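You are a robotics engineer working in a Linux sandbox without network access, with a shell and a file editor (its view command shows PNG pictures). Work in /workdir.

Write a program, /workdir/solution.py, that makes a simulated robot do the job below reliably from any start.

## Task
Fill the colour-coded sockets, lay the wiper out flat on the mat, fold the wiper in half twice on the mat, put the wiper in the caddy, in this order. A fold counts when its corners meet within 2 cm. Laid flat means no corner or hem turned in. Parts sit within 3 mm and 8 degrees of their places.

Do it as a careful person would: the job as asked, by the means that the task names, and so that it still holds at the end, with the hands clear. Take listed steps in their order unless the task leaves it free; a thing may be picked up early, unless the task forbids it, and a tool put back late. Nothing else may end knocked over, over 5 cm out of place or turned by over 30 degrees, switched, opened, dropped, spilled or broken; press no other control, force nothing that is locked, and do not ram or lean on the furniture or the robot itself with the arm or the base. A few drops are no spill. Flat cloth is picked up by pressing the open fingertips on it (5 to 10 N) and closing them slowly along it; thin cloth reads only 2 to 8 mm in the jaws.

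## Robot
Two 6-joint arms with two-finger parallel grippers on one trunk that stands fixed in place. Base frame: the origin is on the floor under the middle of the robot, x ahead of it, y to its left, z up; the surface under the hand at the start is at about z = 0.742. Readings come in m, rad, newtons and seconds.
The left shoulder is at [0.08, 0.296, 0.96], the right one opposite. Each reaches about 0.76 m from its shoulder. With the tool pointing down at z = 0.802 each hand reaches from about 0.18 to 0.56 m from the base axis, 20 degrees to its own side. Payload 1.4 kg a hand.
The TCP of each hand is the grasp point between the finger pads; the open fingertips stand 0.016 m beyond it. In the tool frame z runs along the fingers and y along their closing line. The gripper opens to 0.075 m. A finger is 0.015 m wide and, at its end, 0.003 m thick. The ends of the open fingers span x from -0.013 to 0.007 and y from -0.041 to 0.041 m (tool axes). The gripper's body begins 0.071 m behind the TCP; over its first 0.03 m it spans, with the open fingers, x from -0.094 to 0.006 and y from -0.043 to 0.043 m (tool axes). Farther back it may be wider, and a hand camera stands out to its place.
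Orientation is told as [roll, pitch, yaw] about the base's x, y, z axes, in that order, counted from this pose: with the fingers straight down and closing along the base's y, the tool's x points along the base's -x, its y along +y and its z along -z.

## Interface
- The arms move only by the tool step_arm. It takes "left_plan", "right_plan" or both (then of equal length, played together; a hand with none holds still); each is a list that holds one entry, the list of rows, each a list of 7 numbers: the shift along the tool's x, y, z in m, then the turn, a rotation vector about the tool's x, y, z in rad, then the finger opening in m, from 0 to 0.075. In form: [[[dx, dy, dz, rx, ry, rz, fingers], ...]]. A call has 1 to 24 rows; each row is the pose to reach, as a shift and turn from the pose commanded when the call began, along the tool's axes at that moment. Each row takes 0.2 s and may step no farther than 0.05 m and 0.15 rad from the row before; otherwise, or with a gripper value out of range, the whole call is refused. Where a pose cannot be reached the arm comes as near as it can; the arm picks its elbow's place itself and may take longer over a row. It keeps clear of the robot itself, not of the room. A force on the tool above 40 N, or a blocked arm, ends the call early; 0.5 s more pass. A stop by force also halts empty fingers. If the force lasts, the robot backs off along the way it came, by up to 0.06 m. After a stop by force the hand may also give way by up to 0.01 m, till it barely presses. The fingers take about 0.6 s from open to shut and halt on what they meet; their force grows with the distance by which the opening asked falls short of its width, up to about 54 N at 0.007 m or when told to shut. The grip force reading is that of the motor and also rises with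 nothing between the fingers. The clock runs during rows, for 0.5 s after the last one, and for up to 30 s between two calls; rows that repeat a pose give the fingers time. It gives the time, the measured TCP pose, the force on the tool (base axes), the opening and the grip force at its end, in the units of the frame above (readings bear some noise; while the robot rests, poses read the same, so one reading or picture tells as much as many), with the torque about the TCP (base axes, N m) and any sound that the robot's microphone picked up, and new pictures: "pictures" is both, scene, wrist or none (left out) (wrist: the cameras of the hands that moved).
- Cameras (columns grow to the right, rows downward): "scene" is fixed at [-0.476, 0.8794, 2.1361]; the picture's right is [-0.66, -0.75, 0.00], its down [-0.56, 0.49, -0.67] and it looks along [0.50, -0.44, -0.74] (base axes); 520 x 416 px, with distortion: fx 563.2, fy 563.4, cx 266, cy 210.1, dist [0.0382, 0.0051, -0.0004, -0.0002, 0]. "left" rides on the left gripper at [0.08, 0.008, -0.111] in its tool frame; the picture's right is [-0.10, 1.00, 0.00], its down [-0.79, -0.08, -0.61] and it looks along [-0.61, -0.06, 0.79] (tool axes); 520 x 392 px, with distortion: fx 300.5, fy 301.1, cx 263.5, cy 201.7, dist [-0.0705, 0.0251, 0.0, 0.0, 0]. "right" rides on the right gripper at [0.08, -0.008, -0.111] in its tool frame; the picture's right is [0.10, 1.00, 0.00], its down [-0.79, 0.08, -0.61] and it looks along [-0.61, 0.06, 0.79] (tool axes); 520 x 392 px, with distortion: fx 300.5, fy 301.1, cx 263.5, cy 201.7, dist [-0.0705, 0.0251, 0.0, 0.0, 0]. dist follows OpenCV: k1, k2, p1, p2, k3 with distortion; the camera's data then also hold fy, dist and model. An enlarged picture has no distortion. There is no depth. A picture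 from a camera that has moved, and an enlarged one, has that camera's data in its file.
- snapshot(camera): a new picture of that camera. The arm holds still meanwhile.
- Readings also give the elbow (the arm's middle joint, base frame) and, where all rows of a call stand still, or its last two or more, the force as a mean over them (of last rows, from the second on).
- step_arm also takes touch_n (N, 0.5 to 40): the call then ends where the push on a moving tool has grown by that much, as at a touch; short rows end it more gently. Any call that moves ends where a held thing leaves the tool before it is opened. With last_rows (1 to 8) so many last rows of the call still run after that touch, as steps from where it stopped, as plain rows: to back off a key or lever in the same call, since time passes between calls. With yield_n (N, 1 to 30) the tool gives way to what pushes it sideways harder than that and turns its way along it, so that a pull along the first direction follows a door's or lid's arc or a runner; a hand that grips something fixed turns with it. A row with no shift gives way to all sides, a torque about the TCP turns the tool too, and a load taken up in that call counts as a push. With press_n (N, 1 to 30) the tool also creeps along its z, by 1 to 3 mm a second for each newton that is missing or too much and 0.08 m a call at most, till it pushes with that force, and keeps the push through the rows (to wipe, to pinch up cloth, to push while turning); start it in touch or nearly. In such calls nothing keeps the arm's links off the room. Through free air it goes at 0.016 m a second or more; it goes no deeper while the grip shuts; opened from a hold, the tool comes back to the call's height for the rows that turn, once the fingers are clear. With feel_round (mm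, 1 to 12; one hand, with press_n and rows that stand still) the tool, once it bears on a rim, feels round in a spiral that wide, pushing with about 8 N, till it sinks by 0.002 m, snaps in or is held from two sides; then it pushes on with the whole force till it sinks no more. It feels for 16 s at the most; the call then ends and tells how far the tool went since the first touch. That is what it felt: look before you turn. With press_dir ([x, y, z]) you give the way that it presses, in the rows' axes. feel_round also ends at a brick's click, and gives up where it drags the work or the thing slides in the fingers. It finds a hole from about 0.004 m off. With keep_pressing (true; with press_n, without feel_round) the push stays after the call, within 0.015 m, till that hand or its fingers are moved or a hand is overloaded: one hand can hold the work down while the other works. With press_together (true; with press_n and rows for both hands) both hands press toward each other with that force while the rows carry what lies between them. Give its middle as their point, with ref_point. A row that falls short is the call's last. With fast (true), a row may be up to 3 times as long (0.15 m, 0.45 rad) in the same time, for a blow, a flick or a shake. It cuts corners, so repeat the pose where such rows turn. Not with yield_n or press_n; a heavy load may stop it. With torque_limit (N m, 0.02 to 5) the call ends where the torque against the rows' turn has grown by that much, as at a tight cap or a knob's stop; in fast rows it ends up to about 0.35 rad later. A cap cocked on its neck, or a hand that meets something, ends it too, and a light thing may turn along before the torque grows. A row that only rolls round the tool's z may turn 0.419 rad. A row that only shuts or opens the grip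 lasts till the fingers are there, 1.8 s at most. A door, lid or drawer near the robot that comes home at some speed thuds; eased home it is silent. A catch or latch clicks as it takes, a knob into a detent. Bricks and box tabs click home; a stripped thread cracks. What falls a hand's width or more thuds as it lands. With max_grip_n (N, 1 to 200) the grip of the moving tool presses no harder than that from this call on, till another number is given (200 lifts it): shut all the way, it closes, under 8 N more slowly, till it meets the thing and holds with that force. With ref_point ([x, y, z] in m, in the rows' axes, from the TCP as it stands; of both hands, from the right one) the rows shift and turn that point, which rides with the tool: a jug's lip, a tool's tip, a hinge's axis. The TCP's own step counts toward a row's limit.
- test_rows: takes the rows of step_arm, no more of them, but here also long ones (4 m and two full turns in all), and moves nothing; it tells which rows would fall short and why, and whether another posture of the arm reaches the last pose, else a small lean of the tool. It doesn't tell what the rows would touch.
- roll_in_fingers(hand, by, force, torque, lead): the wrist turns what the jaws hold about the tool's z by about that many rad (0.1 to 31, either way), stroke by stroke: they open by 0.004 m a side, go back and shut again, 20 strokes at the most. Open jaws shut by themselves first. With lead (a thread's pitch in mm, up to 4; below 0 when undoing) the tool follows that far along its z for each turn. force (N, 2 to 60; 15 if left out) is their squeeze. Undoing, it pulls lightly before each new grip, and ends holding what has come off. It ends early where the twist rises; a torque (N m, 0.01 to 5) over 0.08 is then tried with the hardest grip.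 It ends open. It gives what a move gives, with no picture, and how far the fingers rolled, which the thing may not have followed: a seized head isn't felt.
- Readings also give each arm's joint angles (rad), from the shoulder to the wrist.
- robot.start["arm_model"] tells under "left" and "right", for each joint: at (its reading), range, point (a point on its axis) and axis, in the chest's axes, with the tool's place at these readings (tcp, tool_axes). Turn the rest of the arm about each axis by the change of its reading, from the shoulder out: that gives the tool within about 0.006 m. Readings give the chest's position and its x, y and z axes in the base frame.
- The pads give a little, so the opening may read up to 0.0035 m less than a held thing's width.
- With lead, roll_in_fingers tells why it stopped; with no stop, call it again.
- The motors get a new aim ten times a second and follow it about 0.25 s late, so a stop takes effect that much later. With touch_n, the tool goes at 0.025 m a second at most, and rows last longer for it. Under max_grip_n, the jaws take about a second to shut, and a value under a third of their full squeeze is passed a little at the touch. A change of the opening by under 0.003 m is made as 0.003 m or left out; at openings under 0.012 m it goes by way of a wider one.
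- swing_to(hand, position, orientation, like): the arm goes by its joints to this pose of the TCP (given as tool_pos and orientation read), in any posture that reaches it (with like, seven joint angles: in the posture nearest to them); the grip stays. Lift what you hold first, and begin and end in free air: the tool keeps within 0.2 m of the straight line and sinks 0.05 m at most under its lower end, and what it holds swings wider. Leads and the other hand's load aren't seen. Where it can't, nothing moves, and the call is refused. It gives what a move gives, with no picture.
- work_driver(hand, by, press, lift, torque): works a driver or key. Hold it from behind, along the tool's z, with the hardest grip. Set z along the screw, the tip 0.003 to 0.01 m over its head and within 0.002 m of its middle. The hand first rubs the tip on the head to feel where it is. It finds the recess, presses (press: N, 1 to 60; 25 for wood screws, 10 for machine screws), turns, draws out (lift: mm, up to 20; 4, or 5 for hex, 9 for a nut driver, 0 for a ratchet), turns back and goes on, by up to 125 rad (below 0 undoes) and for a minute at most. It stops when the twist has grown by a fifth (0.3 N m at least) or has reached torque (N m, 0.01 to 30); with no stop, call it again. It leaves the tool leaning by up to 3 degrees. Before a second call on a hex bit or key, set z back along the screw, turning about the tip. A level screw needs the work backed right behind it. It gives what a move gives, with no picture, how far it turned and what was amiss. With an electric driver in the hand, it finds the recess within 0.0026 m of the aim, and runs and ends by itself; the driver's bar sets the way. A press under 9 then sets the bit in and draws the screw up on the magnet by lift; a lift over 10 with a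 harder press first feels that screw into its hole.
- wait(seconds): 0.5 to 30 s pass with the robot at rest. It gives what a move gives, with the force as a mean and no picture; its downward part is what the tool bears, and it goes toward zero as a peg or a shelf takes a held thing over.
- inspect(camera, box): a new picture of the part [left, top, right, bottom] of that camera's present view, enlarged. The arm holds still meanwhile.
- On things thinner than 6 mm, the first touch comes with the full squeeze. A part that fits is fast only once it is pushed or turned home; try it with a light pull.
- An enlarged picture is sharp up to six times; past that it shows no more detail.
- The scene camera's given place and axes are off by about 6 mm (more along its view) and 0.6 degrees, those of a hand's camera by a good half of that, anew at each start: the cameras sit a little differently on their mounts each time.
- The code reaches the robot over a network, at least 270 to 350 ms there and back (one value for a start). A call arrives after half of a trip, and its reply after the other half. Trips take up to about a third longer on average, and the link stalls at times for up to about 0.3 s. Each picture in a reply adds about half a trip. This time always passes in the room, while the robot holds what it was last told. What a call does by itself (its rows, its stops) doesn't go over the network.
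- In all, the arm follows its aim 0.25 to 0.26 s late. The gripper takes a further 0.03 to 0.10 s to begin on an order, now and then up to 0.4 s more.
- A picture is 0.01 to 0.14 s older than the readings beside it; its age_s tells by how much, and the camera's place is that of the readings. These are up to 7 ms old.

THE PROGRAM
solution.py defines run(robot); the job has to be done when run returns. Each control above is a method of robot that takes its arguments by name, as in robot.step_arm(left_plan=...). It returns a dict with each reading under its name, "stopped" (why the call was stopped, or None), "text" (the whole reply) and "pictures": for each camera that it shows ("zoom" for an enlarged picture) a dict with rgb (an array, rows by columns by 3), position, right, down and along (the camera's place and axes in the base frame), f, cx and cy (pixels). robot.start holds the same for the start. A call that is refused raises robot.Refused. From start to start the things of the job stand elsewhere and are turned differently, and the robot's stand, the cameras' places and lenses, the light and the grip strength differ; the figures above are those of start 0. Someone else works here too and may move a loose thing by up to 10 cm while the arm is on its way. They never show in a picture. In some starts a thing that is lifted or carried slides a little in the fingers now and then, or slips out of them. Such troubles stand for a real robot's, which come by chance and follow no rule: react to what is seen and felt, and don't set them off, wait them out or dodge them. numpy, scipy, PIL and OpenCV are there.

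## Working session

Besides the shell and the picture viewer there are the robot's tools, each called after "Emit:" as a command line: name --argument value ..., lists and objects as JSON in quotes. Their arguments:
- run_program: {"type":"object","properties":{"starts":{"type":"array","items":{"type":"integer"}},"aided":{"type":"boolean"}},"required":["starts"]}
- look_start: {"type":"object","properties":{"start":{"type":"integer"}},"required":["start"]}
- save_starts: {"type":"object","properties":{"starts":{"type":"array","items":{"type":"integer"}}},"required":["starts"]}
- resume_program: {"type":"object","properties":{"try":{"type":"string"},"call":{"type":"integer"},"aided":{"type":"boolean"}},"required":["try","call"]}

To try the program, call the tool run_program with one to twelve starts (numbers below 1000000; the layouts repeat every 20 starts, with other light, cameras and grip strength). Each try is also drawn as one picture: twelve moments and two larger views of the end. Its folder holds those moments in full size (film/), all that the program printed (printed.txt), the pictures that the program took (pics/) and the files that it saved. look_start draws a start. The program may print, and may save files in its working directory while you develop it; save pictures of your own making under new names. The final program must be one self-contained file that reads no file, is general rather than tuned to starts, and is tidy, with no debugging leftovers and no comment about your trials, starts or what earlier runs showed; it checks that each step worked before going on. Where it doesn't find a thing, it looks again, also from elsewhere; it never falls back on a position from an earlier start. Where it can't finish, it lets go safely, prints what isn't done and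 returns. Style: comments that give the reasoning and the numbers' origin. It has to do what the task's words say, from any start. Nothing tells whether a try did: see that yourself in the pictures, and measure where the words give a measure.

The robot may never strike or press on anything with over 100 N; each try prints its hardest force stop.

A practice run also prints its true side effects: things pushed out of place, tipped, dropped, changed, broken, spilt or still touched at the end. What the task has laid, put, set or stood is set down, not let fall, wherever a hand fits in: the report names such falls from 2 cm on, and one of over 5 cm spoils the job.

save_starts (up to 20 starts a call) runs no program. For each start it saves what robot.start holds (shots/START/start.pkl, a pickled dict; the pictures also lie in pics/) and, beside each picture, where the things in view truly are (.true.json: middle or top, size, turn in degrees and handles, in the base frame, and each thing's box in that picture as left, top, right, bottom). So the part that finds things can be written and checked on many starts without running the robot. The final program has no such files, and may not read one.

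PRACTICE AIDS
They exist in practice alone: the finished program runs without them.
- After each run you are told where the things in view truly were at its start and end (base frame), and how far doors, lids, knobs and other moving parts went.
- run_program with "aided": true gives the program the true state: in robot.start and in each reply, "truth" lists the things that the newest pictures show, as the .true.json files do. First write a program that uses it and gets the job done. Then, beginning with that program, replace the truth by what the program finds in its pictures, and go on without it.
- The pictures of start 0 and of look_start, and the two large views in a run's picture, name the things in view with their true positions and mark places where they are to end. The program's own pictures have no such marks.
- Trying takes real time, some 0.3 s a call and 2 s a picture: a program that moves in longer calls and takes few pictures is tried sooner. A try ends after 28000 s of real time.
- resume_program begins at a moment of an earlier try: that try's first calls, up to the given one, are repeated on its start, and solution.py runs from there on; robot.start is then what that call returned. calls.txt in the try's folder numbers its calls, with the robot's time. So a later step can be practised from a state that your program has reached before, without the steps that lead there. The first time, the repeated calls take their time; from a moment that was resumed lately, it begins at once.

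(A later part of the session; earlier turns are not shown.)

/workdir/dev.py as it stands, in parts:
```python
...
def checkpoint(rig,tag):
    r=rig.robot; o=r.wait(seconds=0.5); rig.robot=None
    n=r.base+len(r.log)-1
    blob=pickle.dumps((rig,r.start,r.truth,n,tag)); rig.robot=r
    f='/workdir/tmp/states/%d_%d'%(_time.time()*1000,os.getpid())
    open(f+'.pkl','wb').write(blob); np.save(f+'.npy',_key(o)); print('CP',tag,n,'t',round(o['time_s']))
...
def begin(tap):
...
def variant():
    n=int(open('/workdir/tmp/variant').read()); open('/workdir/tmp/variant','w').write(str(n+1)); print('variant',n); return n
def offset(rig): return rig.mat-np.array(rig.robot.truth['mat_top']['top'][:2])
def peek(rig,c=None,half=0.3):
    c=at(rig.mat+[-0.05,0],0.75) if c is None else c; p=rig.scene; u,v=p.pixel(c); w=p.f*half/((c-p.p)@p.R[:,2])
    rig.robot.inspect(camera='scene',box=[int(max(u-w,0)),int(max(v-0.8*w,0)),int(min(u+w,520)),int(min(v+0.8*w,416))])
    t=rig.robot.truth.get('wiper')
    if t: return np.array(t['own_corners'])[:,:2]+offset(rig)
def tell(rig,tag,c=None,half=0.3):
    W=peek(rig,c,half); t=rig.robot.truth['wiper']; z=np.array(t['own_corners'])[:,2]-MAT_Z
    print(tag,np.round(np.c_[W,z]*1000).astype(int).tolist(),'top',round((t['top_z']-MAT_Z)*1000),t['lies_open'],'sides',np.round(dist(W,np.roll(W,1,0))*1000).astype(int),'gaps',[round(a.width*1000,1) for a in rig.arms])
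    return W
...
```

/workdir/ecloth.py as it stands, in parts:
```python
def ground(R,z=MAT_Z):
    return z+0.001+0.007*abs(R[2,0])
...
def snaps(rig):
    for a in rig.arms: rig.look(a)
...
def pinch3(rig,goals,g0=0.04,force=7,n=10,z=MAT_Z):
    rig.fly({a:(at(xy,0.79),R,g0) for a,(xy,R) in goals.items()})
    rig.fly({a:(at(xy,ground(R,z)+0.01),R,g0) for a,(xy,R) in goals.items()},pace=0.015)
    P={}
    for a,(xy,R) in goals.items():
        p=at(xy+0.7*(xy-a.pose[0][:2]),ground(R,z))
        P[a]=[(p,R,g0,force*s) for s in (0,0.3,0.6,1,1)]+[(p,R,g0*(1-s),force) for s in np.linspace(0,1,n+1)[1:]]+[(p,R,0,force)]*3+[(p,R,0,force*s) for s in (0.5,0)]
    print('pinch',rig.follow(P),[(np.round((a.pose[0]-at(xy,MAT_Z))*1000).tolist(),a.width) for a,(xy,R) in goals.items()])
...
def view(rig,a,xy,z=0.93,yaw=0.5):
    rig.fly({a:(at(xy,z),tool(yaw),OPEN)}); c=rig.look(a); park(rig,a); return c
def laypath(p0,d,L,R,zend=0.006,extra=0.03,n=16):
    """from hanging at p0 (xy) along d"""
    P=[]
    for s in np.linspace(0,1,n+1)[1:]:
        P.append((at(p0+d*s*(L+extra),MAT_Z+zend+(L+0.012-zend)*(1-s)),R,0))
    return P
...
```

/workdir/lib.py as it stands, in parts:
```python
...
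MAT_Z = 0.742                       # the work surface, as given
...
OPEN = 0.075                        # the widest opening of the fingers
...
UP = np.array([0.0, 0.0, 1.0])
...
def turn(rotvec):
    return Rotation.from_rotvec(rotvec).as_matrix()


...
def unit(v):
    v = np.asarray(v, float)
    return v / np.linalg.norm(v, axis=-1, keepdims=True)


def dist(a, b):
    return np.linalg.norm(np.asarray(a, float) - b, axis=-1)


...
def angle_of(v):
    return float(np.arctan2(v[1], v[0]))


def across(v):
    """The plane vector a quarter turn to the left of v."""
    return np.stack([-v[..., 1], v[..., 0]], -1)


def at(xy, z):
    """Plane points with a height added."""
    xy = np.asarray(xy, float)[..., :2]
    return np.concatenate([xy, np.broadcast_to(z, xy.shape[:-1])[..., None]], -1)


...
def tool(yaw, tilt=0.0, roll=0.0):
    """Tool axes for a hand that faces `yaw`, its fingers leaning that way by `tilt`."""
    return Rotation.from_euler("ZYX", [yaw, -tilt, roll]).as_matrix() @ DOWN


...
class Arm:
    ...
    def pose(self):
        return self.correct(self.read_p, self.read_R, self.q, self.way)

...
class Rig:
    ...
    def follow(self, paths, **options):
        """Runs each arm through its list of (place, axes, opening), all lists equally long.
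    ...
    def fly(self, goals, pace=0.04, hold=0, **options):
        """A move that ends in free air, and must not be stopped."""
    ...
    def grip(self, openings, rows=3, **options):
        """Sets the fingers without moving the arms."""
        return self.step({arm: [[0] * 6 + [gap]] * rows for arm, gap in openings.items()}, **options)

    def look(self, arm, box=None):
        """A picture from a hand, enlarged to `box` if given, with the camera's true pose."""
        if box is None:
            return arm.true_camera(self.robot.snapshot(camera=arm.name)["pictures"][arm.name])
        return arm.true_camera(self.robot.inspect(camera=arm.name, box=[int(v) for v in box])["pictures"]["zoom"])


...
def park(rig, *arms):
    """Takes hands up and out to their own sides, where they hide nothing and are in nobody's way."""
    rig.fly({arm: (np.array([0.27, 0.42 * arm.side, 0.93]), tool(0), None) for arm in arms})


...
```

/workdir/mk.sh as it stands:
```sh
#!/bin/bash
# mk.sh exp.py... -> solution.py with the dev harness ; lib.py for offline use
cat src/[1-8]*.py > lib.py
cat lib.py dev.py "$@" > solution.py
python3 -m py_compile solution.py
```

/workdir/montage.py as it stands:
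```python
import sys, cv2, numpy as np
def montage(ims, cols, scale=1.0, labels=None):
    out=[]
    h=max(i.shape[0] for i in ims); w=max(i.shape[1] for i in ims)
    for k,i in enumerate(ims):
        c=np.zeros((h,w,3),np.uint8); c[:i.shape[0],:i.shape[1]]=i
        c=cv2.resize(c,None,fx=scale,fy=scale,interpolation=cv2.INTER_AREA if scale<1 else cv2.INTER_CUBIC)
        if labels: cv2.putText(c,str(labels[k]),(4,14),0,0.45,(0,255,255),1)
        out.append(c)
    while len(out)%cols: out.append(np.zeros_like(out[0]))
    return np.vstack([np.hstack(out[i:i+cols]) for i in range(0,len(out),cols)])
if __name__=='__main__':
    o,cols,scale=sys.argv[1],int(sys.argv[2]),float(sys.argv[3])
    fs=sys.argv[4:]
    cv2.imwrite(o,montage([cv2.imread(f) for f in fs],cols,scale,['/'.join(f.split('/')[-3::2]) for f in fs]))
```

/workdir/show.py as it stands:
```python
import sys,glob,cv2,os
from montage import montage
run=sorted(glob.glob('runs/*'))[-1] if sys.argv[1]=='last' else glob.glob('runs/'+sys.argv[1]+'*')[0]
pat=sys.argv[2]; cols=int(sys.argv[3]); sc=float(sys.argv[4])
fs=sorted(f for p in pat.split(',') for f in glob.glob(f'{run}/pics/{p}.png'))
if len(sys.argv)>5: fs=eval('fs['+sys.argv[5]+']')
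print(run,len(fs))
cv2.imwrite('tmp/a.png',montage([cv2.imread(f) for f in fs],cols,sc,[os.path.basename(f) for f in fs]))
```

Emit:
resume_program --try "017_start0" --call 84 --aided true

```text
start 0: the program ran to its end; ended at 200 s after 33 calls; force stops 0; side effects: none; picture: runs/021_start0/film.png
truly, at the start (base frame, m): oil dropper middle [0.234, 0.334, 0.782], turned 131.0 degrees; tip brush middle [0.233, 0.413, 0.776], turned 118.0 degrees; green gauge middle [0.215, 0.179, 0.773], turned -56.0 degrees; red gauge middle [0.249, 0.243, 0.773], turned -59.0 degrees; wax stick middle [0.323, 0.478, 0.771], turned -139.0 degrees; wiper middle [0.451, -0.362, 0.742], its own corners [[0.273, -0.248, 0.744], [0.298, -0.513, 0.742], [0.635, -0.481, 0.741], [0.603, -0.205, 0.743]], 99% lying open; mat top [0.42, -0.07, 0.742], turned -90.0 degrees; caddy top [0.488, 0.275, 0.744], turned -90.0 degrees; caddy middle [0.46, 0.275, 0.752], turned -90.0 degrees
truly, at the end (base frame, m): oil dropper middle [0.234, 0.334, 0.782], turned 131.0 degrees; tip brush middle [0.233, 0.413, 0.776], turned 118.0 degrees; red gauge middle [0.249, 0.243, 0.773], turned -59.0 degrees; wax stick middle [0.323, 0.478, 0.771], turned -139.0 degrees; wiper middle [0.329, -0.023, 0.747], its own corners [[0.404, 0.027, 0.743], [0.413, 0.057, 0.743], [0.415, 0.06, 0.745], [0.391, 0.035, 0.743]], 29% lying open; mat top [0.42, -0.07, 0.742], turned -90.0 degrees; caddy middle [0.46, 0.275, 0.752], turned -90.0 degrees
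variant 0
slide None [ 0. -6.  3.] [ 0.  -0.6  4.5]
turned [[258, 58, 1], [534, 42, 1], [535, 45, 3], [257, 64, 1]] top 9 0.52 sides [  6 276   3 279] gaps [39.8, 74.9]
CP turned 93 t 153
pinch None [([1.0, -1.0, 7.0], 0.0026), ([-0.0, 0.0, 7.0], 0.0029)]
pinched [[272, 49, 1], [519, 43, 1], [520, 46, 3], [271, 50, 2]] top 19 0.44 sides [  1 247   3 249] gaps [2.6, 2.9]
up0 [[390, 25, 23], [402, 49, 21], [407, 55, 27], [379, 28, 27]] top 163 0.08 sides [11 27  8 39] gaps [2.6, 2.9]
up [[458, 23, 26], [471, 46, 26], [476, 52, 32], [445, 28, 30]] top 167 0.08 sides [14 26  8 39] gaps [2.6, 2.9]
None
down [[410, 21, 1], [419, 51, 1], [420, 54, 3], [397, 29, 1]] top 29 0.27 sides [15 31  3 34] gaps [2.4, 2.9]
folded [[410, 21, 1], [419, 51, 1], [421, 54, 3], [397, 29, 1]] top 27 0.29 sides [15 31  4 35] gaps [50.2, 49.9]
CP fold2 117 t 200
```

```bash
cd /workdir && python3 show.py last '*t' 4 0.8
```

```text
runs/021_start0 7
```

View /workdir/tmp/a.png

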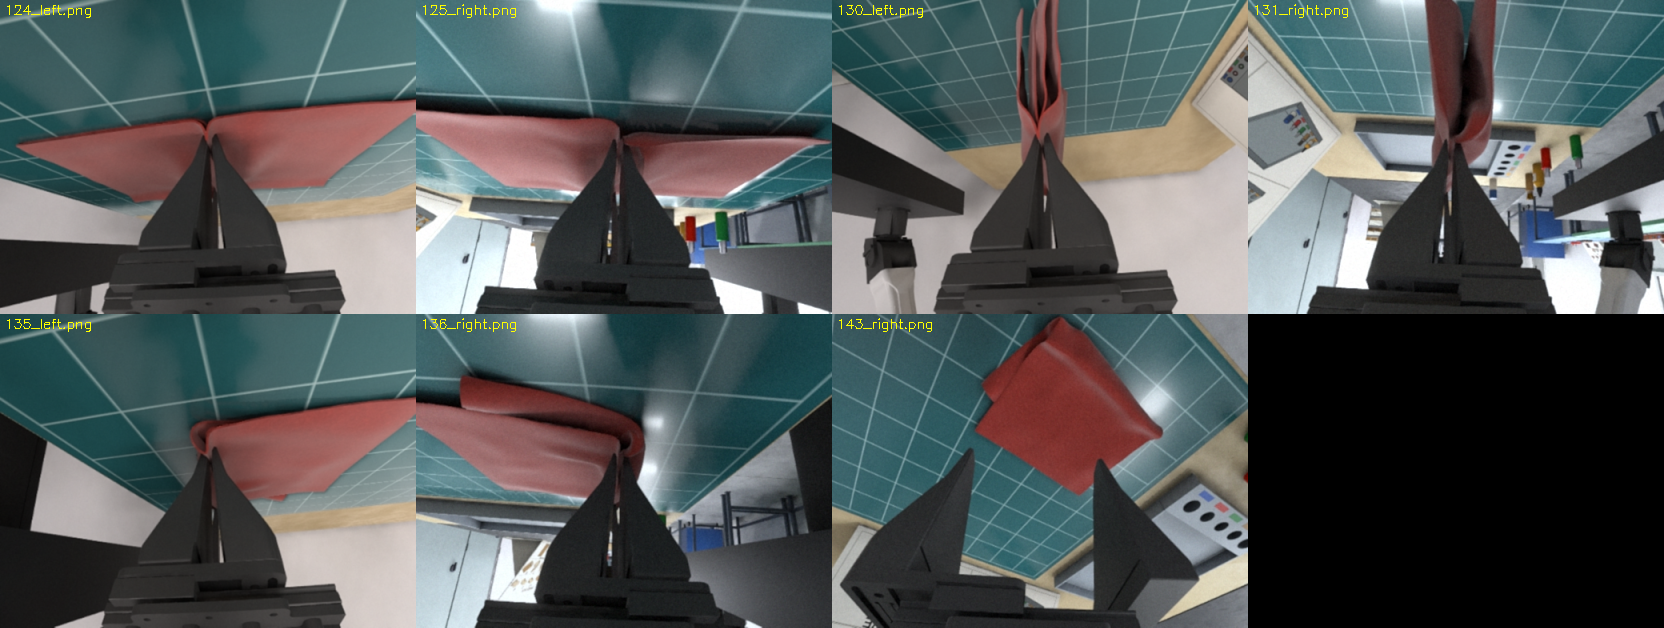

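```bash
cd /workdir && cat > e7.py <<'E'
def outline(rig):
    peek(rig); t=rig.robot.truth['wiper']; C=np.array(t['corners'])[:,:2]+offset(rig); c=C.mean(0)
    return np.array([C[np.argmax((C-c)@d)] for d in ((-1,1),(-1,-1),(1,-1),(1,1))])
def experiment(tap):
    rig=begin(tap); r,l=rig.right,rig.left
    v=variant()
    sets=[[(0.05,7,0.55,10),(0.05,11,0.55,10),(0.04,11,0.55,10),(0.03,11,0.55,10),(0.04,7,0.55,10),(0.04,11,0.55,20),(0.04,4,0.55,10),(0.04,9,0.4,10)]][v]
    for g0,F,tilt,n_ in sets:
        C=outline(rig); a,b=(C[0]+C[3])/2,(C[1]+C[2])/2; n=unit(a-b); u=-across(n)
        G={l:(a-n*0.02,tool(angle_of(-n),tilt)),r:(b+n*0.025,tool(angle_of(n),tilt))}
        print((g0,F,tilt,n_),end=' '); pinch3(rig,G,g0,F,n_); D=outline(rig)
        print('   in NL NR FR FL',np.round((D-C)@u*[1,1,-1,-1]*1000),'side',np.round((D-C)@n*1000))
        rig.follow({a:[(at(xy,ground(R)),R,g,5) for g in np.r_[0,0,np.linspace(0,g0,8)]]+[(at(xy,ground(R)+z),R,g0) for z in(0,0.015,0.04)] for a,(xy,R) in G.items()})
    tell(rig,'end')
E
./mk.sh ecloth.py e7.py; echo 0 > tmp/variant
```

```text
(no output)
```

Emit:
resume_program --try "021_start0" --call 93 --aided true

```text
start 0: the program ran to its end; ended at 310 s after 50 calls; force stops 0; side effects: none; picture: runs/022_start0/film.png
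truly, at the start (base frame, m): oil dropper middle [0.234, 0.334, 0.782], turned 131.0 degrees; tip brush middle [0.233, 0.413, 0.776], turned 118.0 degrees; green gauge middle [0.215, 0.179, 0.773], turned -56.0 degrees; red gauge middle [0.249, 0.243, 0.773], turned -59.0 degrees; wax stick middle [0.323, 0.478, 0.771], turned -139.0 degrees; wiper middle [0.451, -0.362, 0.742], its own corners [[0.273, -0.248, 0.744], [0.298, -0.513, 0.742], [0.635, -0.481, 0.741], [0.603, -0.205, 0.743]], 99% lying open; mat top [0.42, -0.07, 0.742], turned -90.0 degrees; caddy top [0.488, 0.275, 0.744], turned -90.0 degrees; caddy middle [0.46, 0.275, 0.752], turned -90.0 degrees
truly, at the end (base frame, m): oil dropper middle [0.234, 0.334, 0.782], turned 131.0 degrees; tip brush middle [0.233, 0.413, 0.776], turned 118.0 degrees; green gauge middle [0.215, 0.179, 0.773], turned -56.0 degrees; red gauge middle [0.249, 0.243, 0.773], turned -59.0 degrees; wax stick middle [0.323, 0.478, 0.771], turned -139.0 degrees; wiper middle [0.391, -0.019, 0.745], its own corners [[0.264, 0.065, 0.743], [0.537, 0.045, 0.743], [0.506, 0.069, 0.743], [0.276, 0.071, 0.743]], 49% lying open; mat top [0.42, -0.07, 0.742], turned -90.0 degrees; caddy top [0.488, 0.275, 0.744], turned -90.0 degrees; caddy middle [0.46, 0.275, 0.752], turned -90.0 degrees; leaflet middle [0.769, 0.01, 0.873], turned -90.0 degrees
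variant 0
(0.05, 7, 0.55, 10) pinch None [([1.0, -0.0, 7.0], 0.0022), ([-0.0, 1.0, 7.0], 0.0029)]
   in NL NR FR FL [ 3. 29. 17.  3.] side [-21.  -9.  -1. -12.]
(0.05, 11, 0.55, 10) pinch None [([1.0, -2.0, 7.0], 0.0043), ([1.0, 1.0, 7.0], 0.0043)]
   in NL NR FR FL [23. 22. 21. 15.] side [ 3. -1. -1. -5.]
(0.04, 11, 0.55, 10) pinch None [([2.0, -1.0, 7.0], 0.0043), ([-1.0, -0.0, 7.0], 0.0029)]
   in NL NR FR FL [17. 18. 11. 14.] side [-1. -2.  4.  3.]
(0.03, 11, 0.55, 10) pinch None [([0.0, -2.0, 6.0], 0.0019), ([-0.0, 1.0, 6.0], 0.0019)]
   in NL NR FR FL [ 5.  8. 14.  4.] side [-1.  7.  7. -3.]
(0.04, 7, 0.55, 10) pinch None [([5.0, -1.0, 7.0], 0.0022), ([-0.0, 1.0, 7.0], 0.0043)]
   in NL NR FR FL [ 2. 17.  9. 11.] side [-14.  -4.   2.   2.]
(0.04, 11, 0.55, 20) pinch None [([4.0, -3.0, 7.0], 0.0024), ([-0.0, 2.0, 7.0], 0.0029)]
   in NL NR FR FL [16. 18. 18. 11.] side [ 4.  2.  5. -2.]
(0.04, 4, 0.55, 10) pinch None [([3.0, -2.0, 8.0], 0.0024), ([0.0, 1.0, 6.0], 0.0084)]
   in NL NR FR FL [ 4. 14.  8.  8.] side [-7.  0.  0.  1.]
(0.04, 9, 0.4, 10) pinch None [([4.0, 7.0, 6.0], 0.0031), ([2.0, -4.0, 5.0], 0.0026)]
   in NL NR FR FL [18. 22.  8. 11.] side [ 2. -0.  5.  6.]
end [[270, 59, 1], [543, 39, 1], [512, 63, 1], [282, 65, 1]] top 21 0.49 sides [ 13 274  39 230] gaps [40.6, 40.3]
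```

```bash
cd /workdir && cat >> ecloth.py <<'E'
def outline(rig):
    peek(rig); t=rig.robot.truth['wiper']; C=np.array(t['corners'])[:,:2]+offset(rig); c=C.mean(0)
    return np.array([C[np.argmax((C-c)@d)] for d in ((-1,1),(-1,-1),(1,-1),(1,1))])
def pinch4(rig,goals,g0=0.04,force=7,n=10,z=MAT_Z):
    rig.fly({a:(at(xy,0.79),R,g0) for a,(xy,R) in goals.items()})
    rig.fly({a:(at(xy,ground(R,z)+0.01),R,g0) for a,(xy,R) in goals.items()},pace=0.015)
    P={}
    for a,(xy,R) in goals.items():
        p=at(xy+0.7*(xy-a.pose[0][:2]),ground(R,z))
        P[a]=[(p,R,g0,force*s) for s in (0,0.3,0.6,1,1)]+[(p,R,g0*(1-s),force) for s in np.linspace(0,1,n+1)[1:]]+[(p,R,0,force)]*3+[(p,R,0,force*s) for s in (0.5,0)]
    rig.follow({a:p[:5] for a,p in P.items()}); print('press',[(np.round((a.pose[0]-at(xy,MAT_Z))*1000).tolist(),a.force.tolist()) for a,(xy,R) in goals.items()])
    print('pinch',rig.follow({a:p[5:] for a,p in P.items()}),[(np.round((a.pose[0]-at(xy,MAT_Z))*1000).tolist(),a.width) for a,(xy,R) in goals.items()])
E
cat > e6.py <<'E'
def experiment(tap):
    rig=begin(tap); r,l=rig.right,rig.left
    v=variant()
    g0,F,tilt,i0,i1=[(0.072,10,0.5,0.02,0.025),(0.06,11,0.5,0.02,0.025),(0.072,14,0.5,0.02,0.025)][v]
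    C=outline(rig); a,b=(C[0]+C[3])/2,(C[1]+C[2])/2; n=unit(a-b); u=-across(n)
    G={l:(a-n*i0,tool(angle_of(-n),tilt)),r:(b+n*i1,tool(angle_of(n),tilt))}; d=-u; pre=-0.06*d
    pinch4(rig,G,g0,F,14); D=outline(rig)
    print('   in NL NR FR FL',np.round((D-C)@u*[1,1,-1,-1]*1000),'side',np.round((D-C)@n*1000)); snaps(rig)
    L=0.145-g0/2
    rig.fly({a:(at(xy,MAT_Z+L+0.02),R,0) for a,(xy,R) in G.items()},pace=0.012)
    rig.fly({a:(at(xy+pre,MAT_Z+L+0.02),R,0) for a,(xy,R) in G.items()},pace=0.012,hold=3); tell(rig,'up')
    P={a:laypath(xy+pre,d,L,R,zend=0.012) for a,(xy,R) in G.items()}
    print(rig.follow(P)); snaps(rig)
    rig.grip({a:OPEN for a in G},rows=4)
    rig.fly({a:(p[-1][0]+[0,0,0.06],p[-1][1],None) for a,p in P.items()},pace=0.015)
    park(rig,l,r); tell(rig,'folded')
    view(rig,r,rig.mat+[-0.1,0],0.88)
    checkpoint(rig,'fold2')
E
./mk.sh ecloth.py e6.py; echo 0 > tmp/variant
```

```text
(no output)
```

Emit:
resume_program --try "021_start0" --call 93 --aided true

```text
start 0: the program ran to its end; ended at 199 s after 22 calls; force stops 0; side effects: none; picture: runs/023_start0/film.png
truly, at the start (base frame, m): oil dropper middle [0.234, 0.334, 0.782], turned 131.0 degrees; tip brush middle [0.233, 0.413, 0.776], turned 118.0 degrees; green gauge middle [0.215, 0.179, 0.773], turned -56.0 degrees; red gauge middle [0.249, 0.243, 0.773], turned -59.0 degrees; wax stick middle [0.323, 0.478, 0.771], turned -139.0 degrees; wiper middle [0.451, -0.362, 0.742], its own corners [[0.273, -0.248, 0.744], [0.298, -0.513, 0.742], [0.635, -0.481, 0.741], [0.603, -0.205, 0.743]], 99% lying open; mat top [0.42, -0.07, 0.742], turned -90.0 degrees; caddy top [0.488, 0.275, 0.744], turned -90.0 degrees; caddy middle [0.46, 0.275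, 0.752], turned -90.0 degrees
truly, at the end (base frame, m): oil dropper middle [0.234, 0.334, 0.782], turned 131.0 degrees; tip brush middle [0.233, 0.413, 0.776], turned 118.0 degrees; red gauge middle [0.249, 0.243, 0.773], turned -59.0 degrees; wax stick middle [0.323, 0.478, 0.771], turned -139.0 degrees; wiper middle [0.348, -0.015, 0.748], its own corners [[0.409, 0.066, 0.744], [0.421, 0.058, 0.743], [0.427, 0.059, 0.743], [0.393, 0.073, 0.744]], 25% lying open; mat top [0.42, -0.07, 0.742], turned -90.0 degrees; caddy middle [0.46, 0.275, 0.752], turned -90.0 degrees
variant 0
press [([0.0, 3.0, 4.0], [0.3, -0.2, 9.2]), ([-1.0, -3.0, 4.0], [-1.2, -1.4, 14.6])]
pinch None [([-1.0, -1.0, 6.0], 0.005), ([1.0, 1.0, 6.0], 0.0043)]
   in NL NR FR FL [29. 28. 28. 31.] side [3. 2. 1. 1.]
up [[450, 48, 17], [459, 40, 18], [472, 44, 19], [434, 53, 23]] top 155 0.07 sides [17 12 14 39] gaps [5.0, 4.3]
None
folded [[415, 60, 2], [427, 52, 1], [433, 53, 1], [399, 67, 2]] top 34 0.25 sides [17 14  6 37] gaps [74.9, 74.9]
CP fold2 115 t 198
```

Emit:
resume_program --try "021_start0" --call 93 --aided true

```text
start 0: the program ran to its end; ended at 194 s after 22 calls; force stops 0; side effects: none; picture: runs/024_start0/film.png
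truly, at the start (base frame, m): oil dropper middle [0.234, 0.334, 0.782], turned 131.0 degrees; tip brush middle [0.233, 0.413, 0.776], turned 118.0 degrees; green gauge middle [0.215, 0.179, 0.773], turned -56.0 degrees; red gauge middle [0.249, 0.243, 0.773], turned -59.0 degrees; wax stick middle [0.323, 0.478, 0.771], turned -139.0 degrees; wiper middle [0.451, -0.362, 0.742], its own corners [[0.273, -0.248, 0.744], [0.298, -0.513, 0.742], [0.635, -0.481, 0.741], [0.603, -0.205, 0.743]], 99% lying open; mat top [0.42, -0.07, 0.742], turned -90.0 degrees; caddy top [0.488, 0.275, 0.744], turned -90.0 degrees; caddy middle [0.46, 0.275, 0.752], turned -90.0 degrees
truly, at the end (base frame, m): oil dropper middle [0.234, 0.334, 0.782], turned 131.0 degrees; tip brush middle [0.233, 0.413, 0.776], turned 118.0 degrees; red gauge middle [0.249, 0.243, 0.773], turned -59.0 degrees; wax stick middle [0.323, 0.478, 0.771], turned -139.0 degrees; wiper middle [0.344, -0.018, 0.749], its own corners [[0.409, 0.053, 0.743], [0.417, 0.058, 0.743], [0.419, 0.062, 0.744], [0.391, 0.063, 0.744]], 24% lying open; mat top [0.42, -0.07, 0.742], turned -90.0 degrees; caddy middle [0.46, 0.275, 0.752], turned -90.0 degrees
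variant 1
press [([-0.0, 3.0, 4.0], [0.5, -0.5, 11.3]), ([-1.0, -3.0, 4.0], [0.0, -0.9, 15.4])]
pinch None [([1.0, -1.0, 6.0], 0.0038), ([1.0, 3.0, 6.0], 0.0034)]
   in NL NR FR FL [20. 28. 29. 27.] side [-6.  2. -1. -2.]
up [[458, 38, 11], [463, 41, 20], [470, 47, 23], [452, 45, 23]] top 158 0.08 sides [ 9  6  9 18] gaps [3.8, 2.9]
None
folded [[415, 47, 1], [423, 52, 1], [425, 56, 2], [397, 57, 2]] top 41 0.24 sides [21  9  4 28] gaps [74.9, 74.6]
CP fold2 115 t 194
```

```bash
cd /workdir && cat > two.py <<'E'
import sys,glob,cv2
from montage import montage
n,pat,cols,sc=int(sys.argv[1]),sys.argv[2],int(sys.argv[3]),float(sys.argv[4]); fs=[]
for r in sorted(glob.glob('runs/*'))[-n:]:
    f=sorted(x for p in pat.split(',') for x in glob.glob(f'{r}/pics/{p}.png'))
    fs+=eval('f['+sys.argv[5]+']') if len(sys.argv)>5 else f
cv2.imwrite('tmp/a.png',montage([cv2.imread(f) for f in fs],cols,sc,[f.split('/')[1]+' '+f.split('/')[-1][:-4] for f in fs]))
E
python3 two.py 2 '*t' 5 0.7
```

```text
(no output)
```

View /workdir/tmp/a.png

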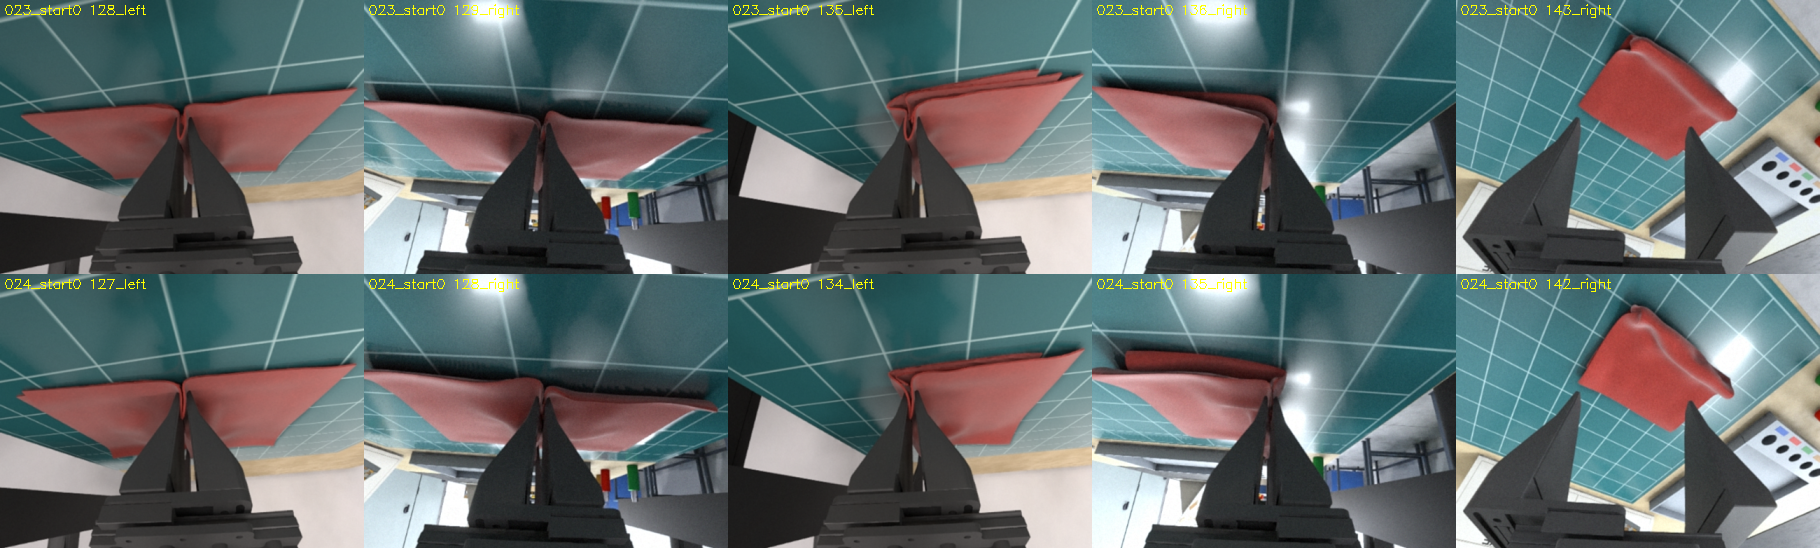

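```bash
cd /workdir && cat > e6.py <<'E'
def experiment(tap):
    rig=begin(tap); r,l=rig.right,rig.left
    v=variant()
    g0,F,tilt,i0,i1=0.072,11,0.5,0.02,0.025
    roll,zend,drag=[(0,0.010,0.05),(0.6,0.010,0.05)][v]
    C=outline(rig); a,b=(C[0]+C[3])/2,(C[1]+C[2])/2; n=unit(a-b); u=-across(n)
    G={l:(a-n*i0,tool(angle_of(-n),tilt)),r:(b+n*i1,tool(angle_of(n),tilt))}; d=-u; pre=-0.09*d
    pinch4(rig,G,g0,F,14); D=outline(rig)
    print('   in NL NR FR FL',np.round((D-C)@u*[1,1,-1,-1]*1000),'side',np.round((D-C)@n*1000))
    L=0.145-g0/2
    rig.fly({a:(at(xy,MAT_Z+L+0.02),R,0) for a,(xy,R) in G.items()},pace=0.012)
    rig.fly({a:(at(xy+pre,MAT_Z+L+0.02),R,0) for a,(xy,R) in G.items()},pace=0.012,hold=3); tell(rig,'up')
    ax=np.cross(UP,at(d,0)); P={}
    for a,(xy,R) in G.items():
        P[a]=[(at(xy+pre+d*s*(L+0.01),MAT_Z+zend+(L+0.02-zend)*(1-s)),turn(ax*roll*s)@R,0) for s in np.linspace(0,1,15)[1:]]
        p,R1,_=P[a][-1]; P[a]+=[(p+at(d,0)*drag*s,R1,0) for s in np.linspace(0,1,7)[1:]]
    print(rig.follow(P)); tell(rig,'down'); snaps(rig)
    Q={}
    for a in G:
        p,R1,_=P[a][-1]; y=R1[:,1]*np.sign(R1[:2,1]@d)
        Q[a]=[(p+y*g/2,R1,g) for g in np.linspace(0.01,0.05,5)]
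        p=Q[a][-1][0]; Q[a]+=[(p+at(d*0.03*s,0.03*s),R1,0.05) for s in np.linspace(0,1,5)[1:]]+[(p+at(d*0.03,0.06),R1,0.05)]
    rig.follow({a:q[:5] for a,q in Q.items()}); snaps(rig); rig.follow({a:q[5:] for a,q in Q.items()})
    park(rig,l,r); tell(rig,'folded')
    view(rig,r,rig.mat+[-0.1,0],0.88)
    checkpoint(rig,'fold2')
E
./mk.sh ecloth.py e6.py; echo 0 > tmp/variant
```

```text
(no output)
```

Emit:
resume_program --try "021_start0" --call 93 --aided true

```text
start 0: the program ran to its end; ended at 200 s after 23 calls; force stops 0; side effects: none; picture: runs/025_start0/film.png
truly, at the start (base frame, m): oil dropper middle [0.234, 0.334, 0.782], turned 131.0 degrees; tip brush middle [0.233, 0.413, 0.776], turned 118.0 degrees; green gauge middle [0.215, 0.179, 0.773], turned -56.0 degrees; red gauge middle [0.249, 0.243, 0.773], turned -59.0 degrees; wax stick middle [0.323, 0.478, 0.771], turned -139.0 degrees; wiper middle [0.451, -0.362, 0.742], its own corners [[0.273, -0.248, 0.744], [0.298, -0.513, 0.742], [0.635, -0.481, 0.741], [0.603, -0.205, 0.743]], 99% lying open; mat top [0.42, -0.07, 0.742], turned -90.0 degrees; caddy top [0.488, 0.275, 0.744], turned -90.0 degrees; caddy middle [0.46, 0.275, 0.752], turned -90.0 degrees
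truly, at the end (base frame, m): oil dropper middle [0.234, 0.334, 0.782], turned 131.0 degrees; tip brush middle [0.233, 0.413, 0.776], turned 118.0 degrees; red gauge middle [0.249, 0.243, 0.773], turned -59.0 degrees; wax stick middle [0.323, 0.478, 0.771], turned -139.0 degrees; wiper middle [0.344, -0.017, 0.747], its own corners [[0.419, 0.055, 0.745], [0.414, 0.057, 0.746], [0.412, 0.061, 0.747], [0.409, 0.06, 0.743]], 25% lying open; mat top [0.42, -0.07, 0.742], turned -90.0 degrees; caddy middle [0.46, 0.275, 0.752], turned -90.0 degrees
variant 0
press [([-0.0, 4.0, 4.0], [0.7, -0.3, 9.9]), ([-1.0, -3.0, 4.0], [0.4, -0.8, 14.4])]
pinch None [([-1.0, -2.0, 6.0], 0.007), ([1.0, 1.0, 6.0], 0.0043)]
   in NL NR FR FL [29. 27. 29. 31.] side [2. 1. 2. 3.]
up [[489, 41, 13], [492, 44, 13], [495, 50, 19], [482, 46, 15]] top 146 0.07 sides [ 9  4  7 14] gaps [7.0, 4.3]
None
down [[429, 48, 2], [431, 50, 3], [429, 56, 5], [418, 53, 1]] top 32 0.22 sides [12  3  6 11] gaps [7.0, 4.3]
folded [[425, 49, 3], [420, 51, 4], [418, 55, 5], [415, 54, 1]] top 27 0.25 sides [11  5  4  3] gaps [50.2, 50.2]
CP fold2 116 t 200
```

Emit:
resume_program --try "021_start0" --call 93 --aided true

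```text
start 0: the program ran to its end; ended at 200 s after 23 calls; force stops 0; side effects: none; picture: runs/026_start0/film.png
truly, at the start (base frame, m): oil dropper middle [0.234, 0.334, 0.782], turned 131.0 degrees; tip brush middle [0.233, 0.413, 0.776], turned 118.0 degrees; green gauge middle [0.215, 0.179, 0.773], turned -56.0 degrees; red gauge middle [0.249, 0.243, 0.773], turned -59.0 degrees; wax stick middle [0.323, 0.478, 0.771], turned -139.0 degrees; wiper middle [0.451, -0.362, 0.742], its own corners [[0.273, -0.248, 0.744], [0.298, -0.513, 0.742], [0.635, -0.481, 0.741], [0.603, -0.205, 0.743]], 99% lying open; mat top [0.42, -0.07, 0.742], turned -90.0 degrees; caddy top [0.488, 0.275, 0.744], turned -90.0 degrees; caddy middle [0.46, 0.275, 0.752], turned -90.0 degrees
truly, at the end (base frame, m): oil dropper middle [0.234, 0.334, 0.782], turned 131.0 degrees; tip brush middle [0.233, 0.413, 0.776], turned 118.0 degrees; red gauge middle [0.249, 0.243, 0.773], turned -59.0 degrees; wax stick middle [0.323, 0.478, 0.771], turned -139.0 degrees; wiper middle [0.352, -0.016, 0.748], its own corners [[0.416, 0.062, 0.744], [0.428, 0.057, 0.743], [0.426, 0.06, 0.745], [0.401, 0.067, 0.744]], 25% lying open; mat top [0.42, -0.07, 0.742], turned -90.0 degrees; caddy middle [0.46, 0.275, 0.752], turned -90.0 degrees
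variant 1
press [([0.0, 3.0, 4.0], [1.3, 0.3, 13.6]), ([-1.0, -3.0, 4.0], [0.8, -1.2, 14.4])]
pinch None [([-0.0, -2.0, 7.0], 0.0067), ([0.0, 1.0, 6.0], 0.0041)]
   in NL NR FR FL [29. 27. 30. 29.] side [ 2.  1. -1. -0.]
up [[478, 46, 16], [490, 42, 13], [494, 48, 18], [472, 50, 20]] top 144 0.07 sides [ 7 13  7 22] gaps [6.7, 4.1]
None
down [[424, 54, 2], [435, 49, 1], [432, 54, 3], [409, 60, 2]] top 31 0.23 sides [16 12  6 24] gaps [6.5, 4.1]
folded [[422, 56, 2], [434, 51, 1], [432, 54, 3], [407, 61, 2]] top 30 0.25 sides [16 13  4 26] gaps [50.2, 49.7]
CP fold2 116 t 200
```

```bash
cd /workdir && python3 two.py 2 '*t' 5 0.7
```

```text
(no output)
```

View /workdir/tmp/a.png

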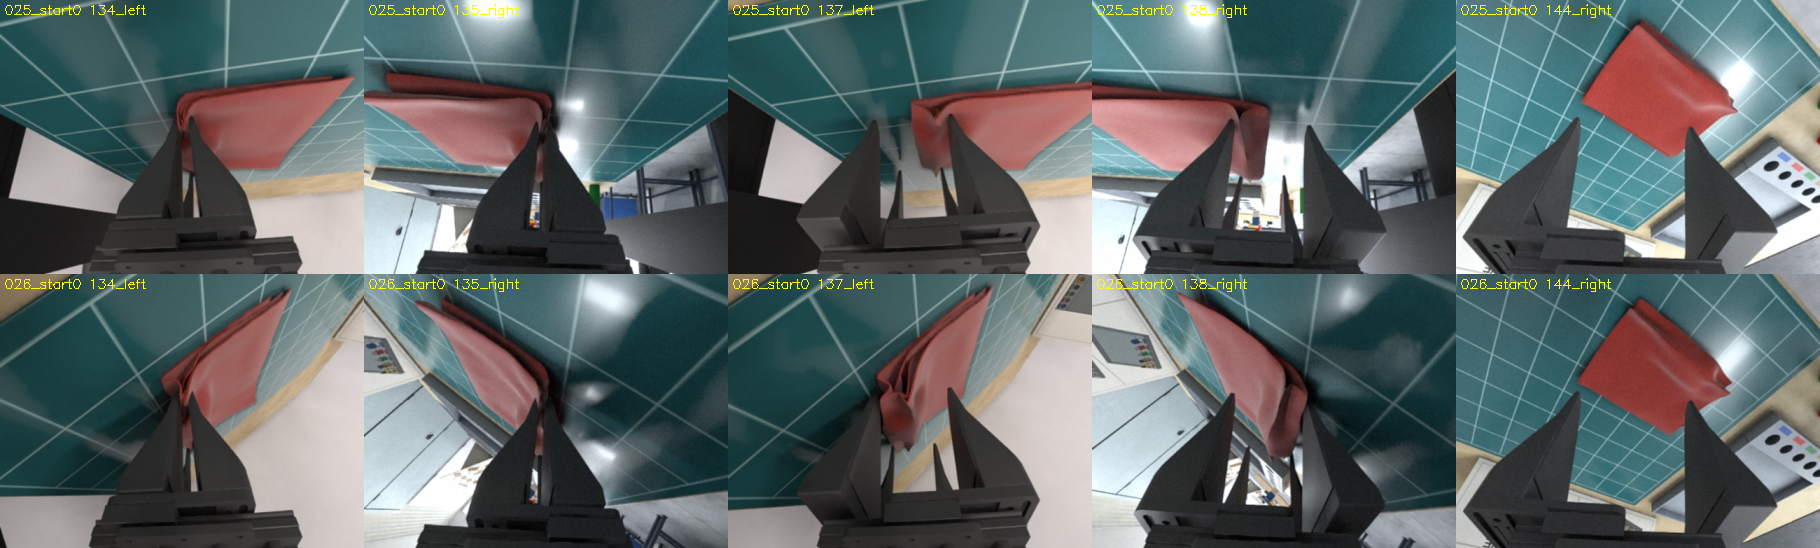

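```bash
cd /workdir && cat > e8.py <<'E'
def corners(rig):
    peek(rig); W=np.array(rig.robot.truth['wiper']['own_corners']); return W[[3,0,1,2]]*1000
def experiment(tap):
    rig=begin(tap); r,l=rig.right,rig.left
    v=variant()
    g0,F,tilt,i0,i1=0.072,11,0.5,0.02,0.025
    C=outline(rig); a,b=(C[0]+C[3])/2,(C[1]+C[2])/2; n=unit(a-b); u=-across(n)
    G={l:(a-n*i0,tool(angle_of(-n),tilt)),r:(b+n*i1,tool(angle_of(n),tilt))}; d=-u; pre=-0.09*d
    pinch4(rig,G,g0,F,14)
    L=0.145-g0/2
    rig.fly({a:(at(xy,MAT_Z+L+0.02),R,0) for a,(xy,R) in G.items()},pace=0.012)
    for roll,zend,drag in [(0,.01,.05),(0,.025,.05),(0,.004,.05),(.6,.01,.05),(.6,.025,.05),(.85,.025,.05),(0,.04,.06),(0,.01,0),(0,.01,.05)]:
        rig.fly({a:(at(xy+pre,MAT_Z+L+0.02),R,0) for a,(xy,R) in G.items()},pace=0.02,hold=3); H=corners(rig)
        ax=np.cross(UP,at(d,0)); P={}
        for a,(xy,R) in G.items():
            P[a]=[(at(xy+pre+d*s*(L+0.02-zend),MAT_Z+zend+(L+0.02-zend)*(1-s)),turn(ax*roll*s)@R,0) for s in np.linspace(0,1,15)[1:]]
            p,R1,_=P[a][-1]; P[a]+=[(p+at(d,0)*drag*s,R1,0) for s in np.linspace(0,1,7)[1:]]
        s=rig.follow(P); W=corners(rig)
        print((roll,zend,drag),'hang len',(H[3,2]-H[:,2]).round(),'splay',(H[:,0]-H[3,0]).round(),'down x',(W[:,0]-W[3,0]).round(),'y',(W[:,1]-W[3,1]).round(),s or '')
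        rig.look(l)
E
./mk.sh ecloth.py e8.py; echo 0 > tmp/variant
```

```text
(no output)
```

Emit:
resume_program --try "021_start0" --call 93 --aided true

```text
start 0: the program ran to its end; ended at 260 s after 51 calls; force stops 0; side effects: shift cloth is still touched; picture: runs/027_start0/film.png
truly, at the start (base frame, m): oil dropper middle [0.234, 0.334, 0.782], turned 131.0 degrees; tip brush middle [0.233, 0.413, 0.776], turned 118.0 degrees; green gauge middle [0.215, 0.179, 0.773], turned -56.0 degrees; red gauge middle [0.249, 0.243, 0.773], turned -59.0 degrees; wax stick middle [0.323, 0.478, 0.771], turned -139.0 degrees; wiper middle [0.451, -0.362, 0.742], its own corners [[0.273, -0.248, 0.744], [0.298, -0.513, 0.742], [0.635, -0.481, 0.741], [0.603, -0.205, 0.743]], 99% lying open; mat top [0.42, -0.07, 0.742], turned -90.0 degrees; caddy top [0.488, 0.275, 0.744], turned -90.0 degrees; caddy middle [0.46, 0.275, 0.752], turned -90.0 degrees
truly, at the end (base frame, m): oil dropper middle [0.234, 0.334, 0.782], turned 131.0 degrees; tip brush middle [0.233, 0.413, 0.776], turned 118.0 degrees; green gauge middle [0.215, 0.179, 0.773], turned -56.0 degrees; red gauge middle [0.249, 0.243, 0.773], turned -59.0 degrees; wax stick middle [0.323, 0.478, 0.771], turned -139.0 degrees; wiper middle [0.355, -0.018, 0.748], its own corners [[0.425, 0.059, 0.744], [0.428, 0.053, 0.745], [0.429, 0.054, 0.746], [0.409, 0.064, 0.744]], 23% lying open; mat top [0.42, -0.07, 0.742], turned -90.0 degrees; caddy top [0.488, 0.275, 0.744], turned -90.0 degrees; caddy middle [0.46, 0.275, 0.752], turned -90.0 degrees; leaflet middle [0.769, 0.01, 0.873], turned -90.0 degrees
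variant 0
press [([-1.0, 4.0, 4.0], [0.5, -0.4, 10.0]), ([-1.0, -3.0, 4.0], [0.7, -1.0, 14.8])]
pinch None [([-1.0, -1.0, 6.0], 0.0053), ([0.0, 1.0, 6.0], 0.0046)]
(0, 0.01, 0.05) hang len [-2.  2.  1.  0.] splay [-33. -17. -12.   0.] down x [-23. -11.  -6.   0.] y [ 6.  0. -4.  0.] 
(0, 0.025, 0.05) hang len [-1.  2.  1.  0.] splay [-33. -13. -12.   0.] down x [-19.  -7.  -5.   0.] y [ 9.  3. -1.  0.] 
(0, 0.004, 0.05) hang len [-1.  2. -1.  0.] splay [-34.  -1.  -4.   0.] down x [-18.  -4.  -4.   0.] y [ 8.  3. -2.  0.] 
(0.6, 0.01, 0.05) hang len [-1.  2. -1.  0.] splay [-18.   0.  -3.   0.] down x [-10.  -1.  -1.   0.] y [ 6.  4. -2.  0.] 
(0.6, 0.025, 0.05) hang len [-1.  2.  0.  0.] splay [-25.  -1.  -4.   0.] down x [-15.   0.  -2.   0.] y [ 8.  4. -2.  0.] 
(0.85, 0.025, 0.05) hang len [-2.  3.  0.  0.] splay [-24.  -1.  -4.   0.] down x [-13.   2.  -1.   0.] y [ 8.  4. -1.  0.] 
(0, 0.04, 0.06) hang len [-4.  4.  0.  0.] splay [-22.   0.  -4.   0.] down x [-25.  -4.  -3.   0.] y [11.  4. -1.  0.] 
(0, 0.01, 0) hang len [-4.  4.  1.  0.] splay [-25.   0.  -4.   0.] down x [-20.  -4.  -1.   0.] y [ 9.  4. -2.  0.] 
(0, 0.01, 0.05) hang len [-4.  2.  1.  0.] splay [-21.   0.  -2.   0.] down x [-20.  -4.  -1.   0.] y [10.  5. -1.  0.]
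```

```bash
cd /workdir && python3 two.py 1 '*t' 5 0.7
```

```text
(no output)
```

View /workdir/tmp/a.png

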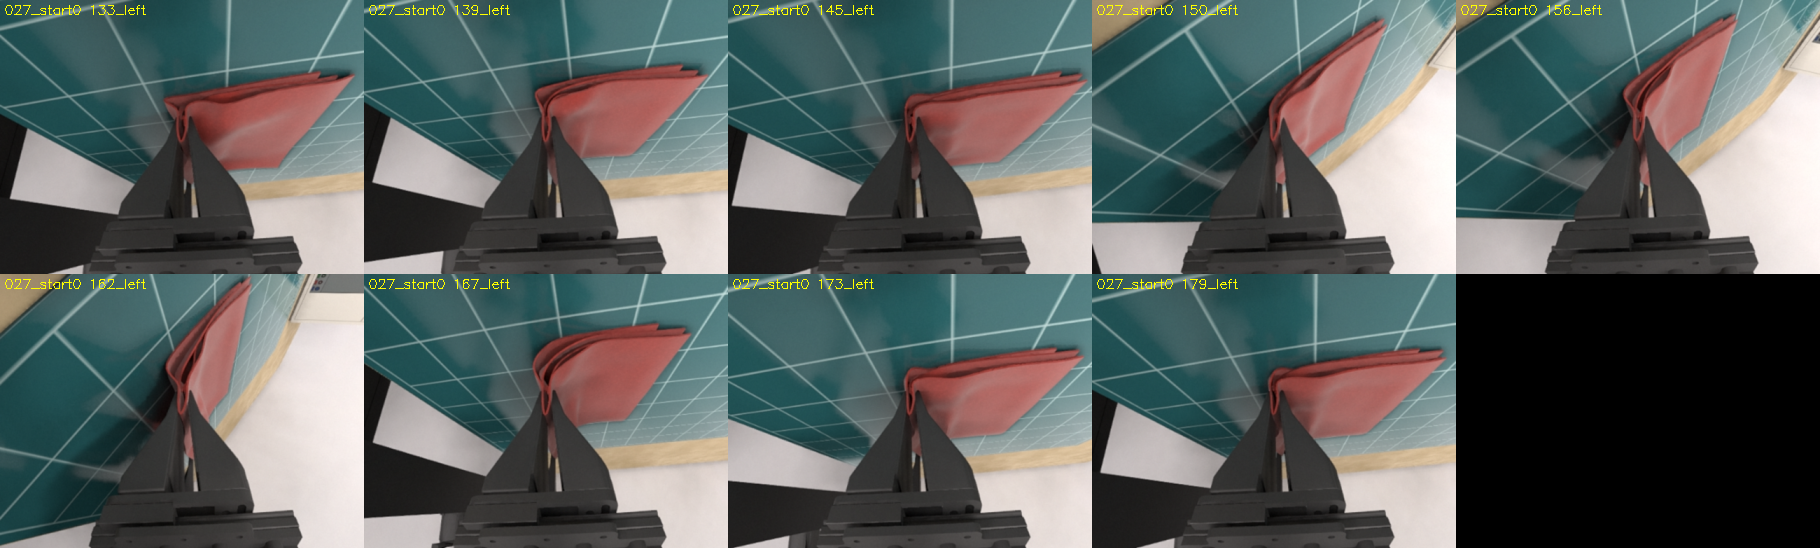

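```bash
cd /workdir && cat > e8.py <<'E'
def corners(rig):
    peek(rig); W=np.array(rig.robot.truth['wiper']['own_corners']); return W[[3,0,1,2]]*1000
def experiment(tap):
    rig=begin(tap); r,l=rig.right,rig.left
    v=variant()
    g0,F,tilt,i0,i1=0.072,11,0.5,0.02,0.025
    C=outline(rig); a,b=(C[0]+C[3])/2,(C[1]+C[2])/2; n=unit(a-b); u=-across(n)
    G={l:(a-n*i0,tool(angle_of(-n),tilt)),r:(b+n*i1,tool(angle_of(n),tilt))}; d=-u; pre=-0.09*d
    pinch4(rig,G,g0,F,14)
    L=0.145-g0/2
    rig.fly({a:(at(xy,MAT_Z+L+0.02),R,0) for a,(xy,R) in G.items()},pace=0.012)
    for st,dt,lay in [(0,0,0),(0.005,0,0),(0.01,0,1),(0.005,-0.08,1),(0.005,0.08,1),(0.01,0.16,0)]:
        GG={a:(xy+n*a.side*st,tool(angle_of(-n*a.side),tilt+dt)) for a,(xy,R) in G.items()}
        rig.fly({a:(at(xy+pre,MAT_Z+L+0.02),R,0) for a,(xy,R) in GG.items()},pace=0.02,hold=4); H=corners(rig); rig.look(l)
        print((st,dt),'hang len',(H[3,2]-H[:,2]).round(),'splay',(H[:,0]-H[3,0]).round(),'y',H[:,1].round(),'sep',round(1000*dist(l.pose[0],r.pose[0])),l.force[1],r.force[1])
        if lay:
            P={}; zend=0.008; drag=0.04
            for a,(xy,R) in GG.items():
                P[a]=[(at(xy+pre+d*s*(L+0.02-zend),MAT_Z+zend+(L+0.02-zend)*(1-s)),R,0) for s in np.linspace(0,1,11)[1:]]
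                p,R1,_=P[a][-1]; P[a]+=[(p+at(d,0)*drag*s,R1,0) for s in np.linspace(0,1,5)[1:]]
            s=rig.follow(P); W=corners(rig)
            print('   down x',(W[:,0]-W[3,0]).round(),'y',(W[:,1]-W[3,1]).round(),s or '')
            rig.look(l)
E
./mk.sh ecloth.py e8.py; echo 0 > tmp/variant
```

```text
(no output)
```

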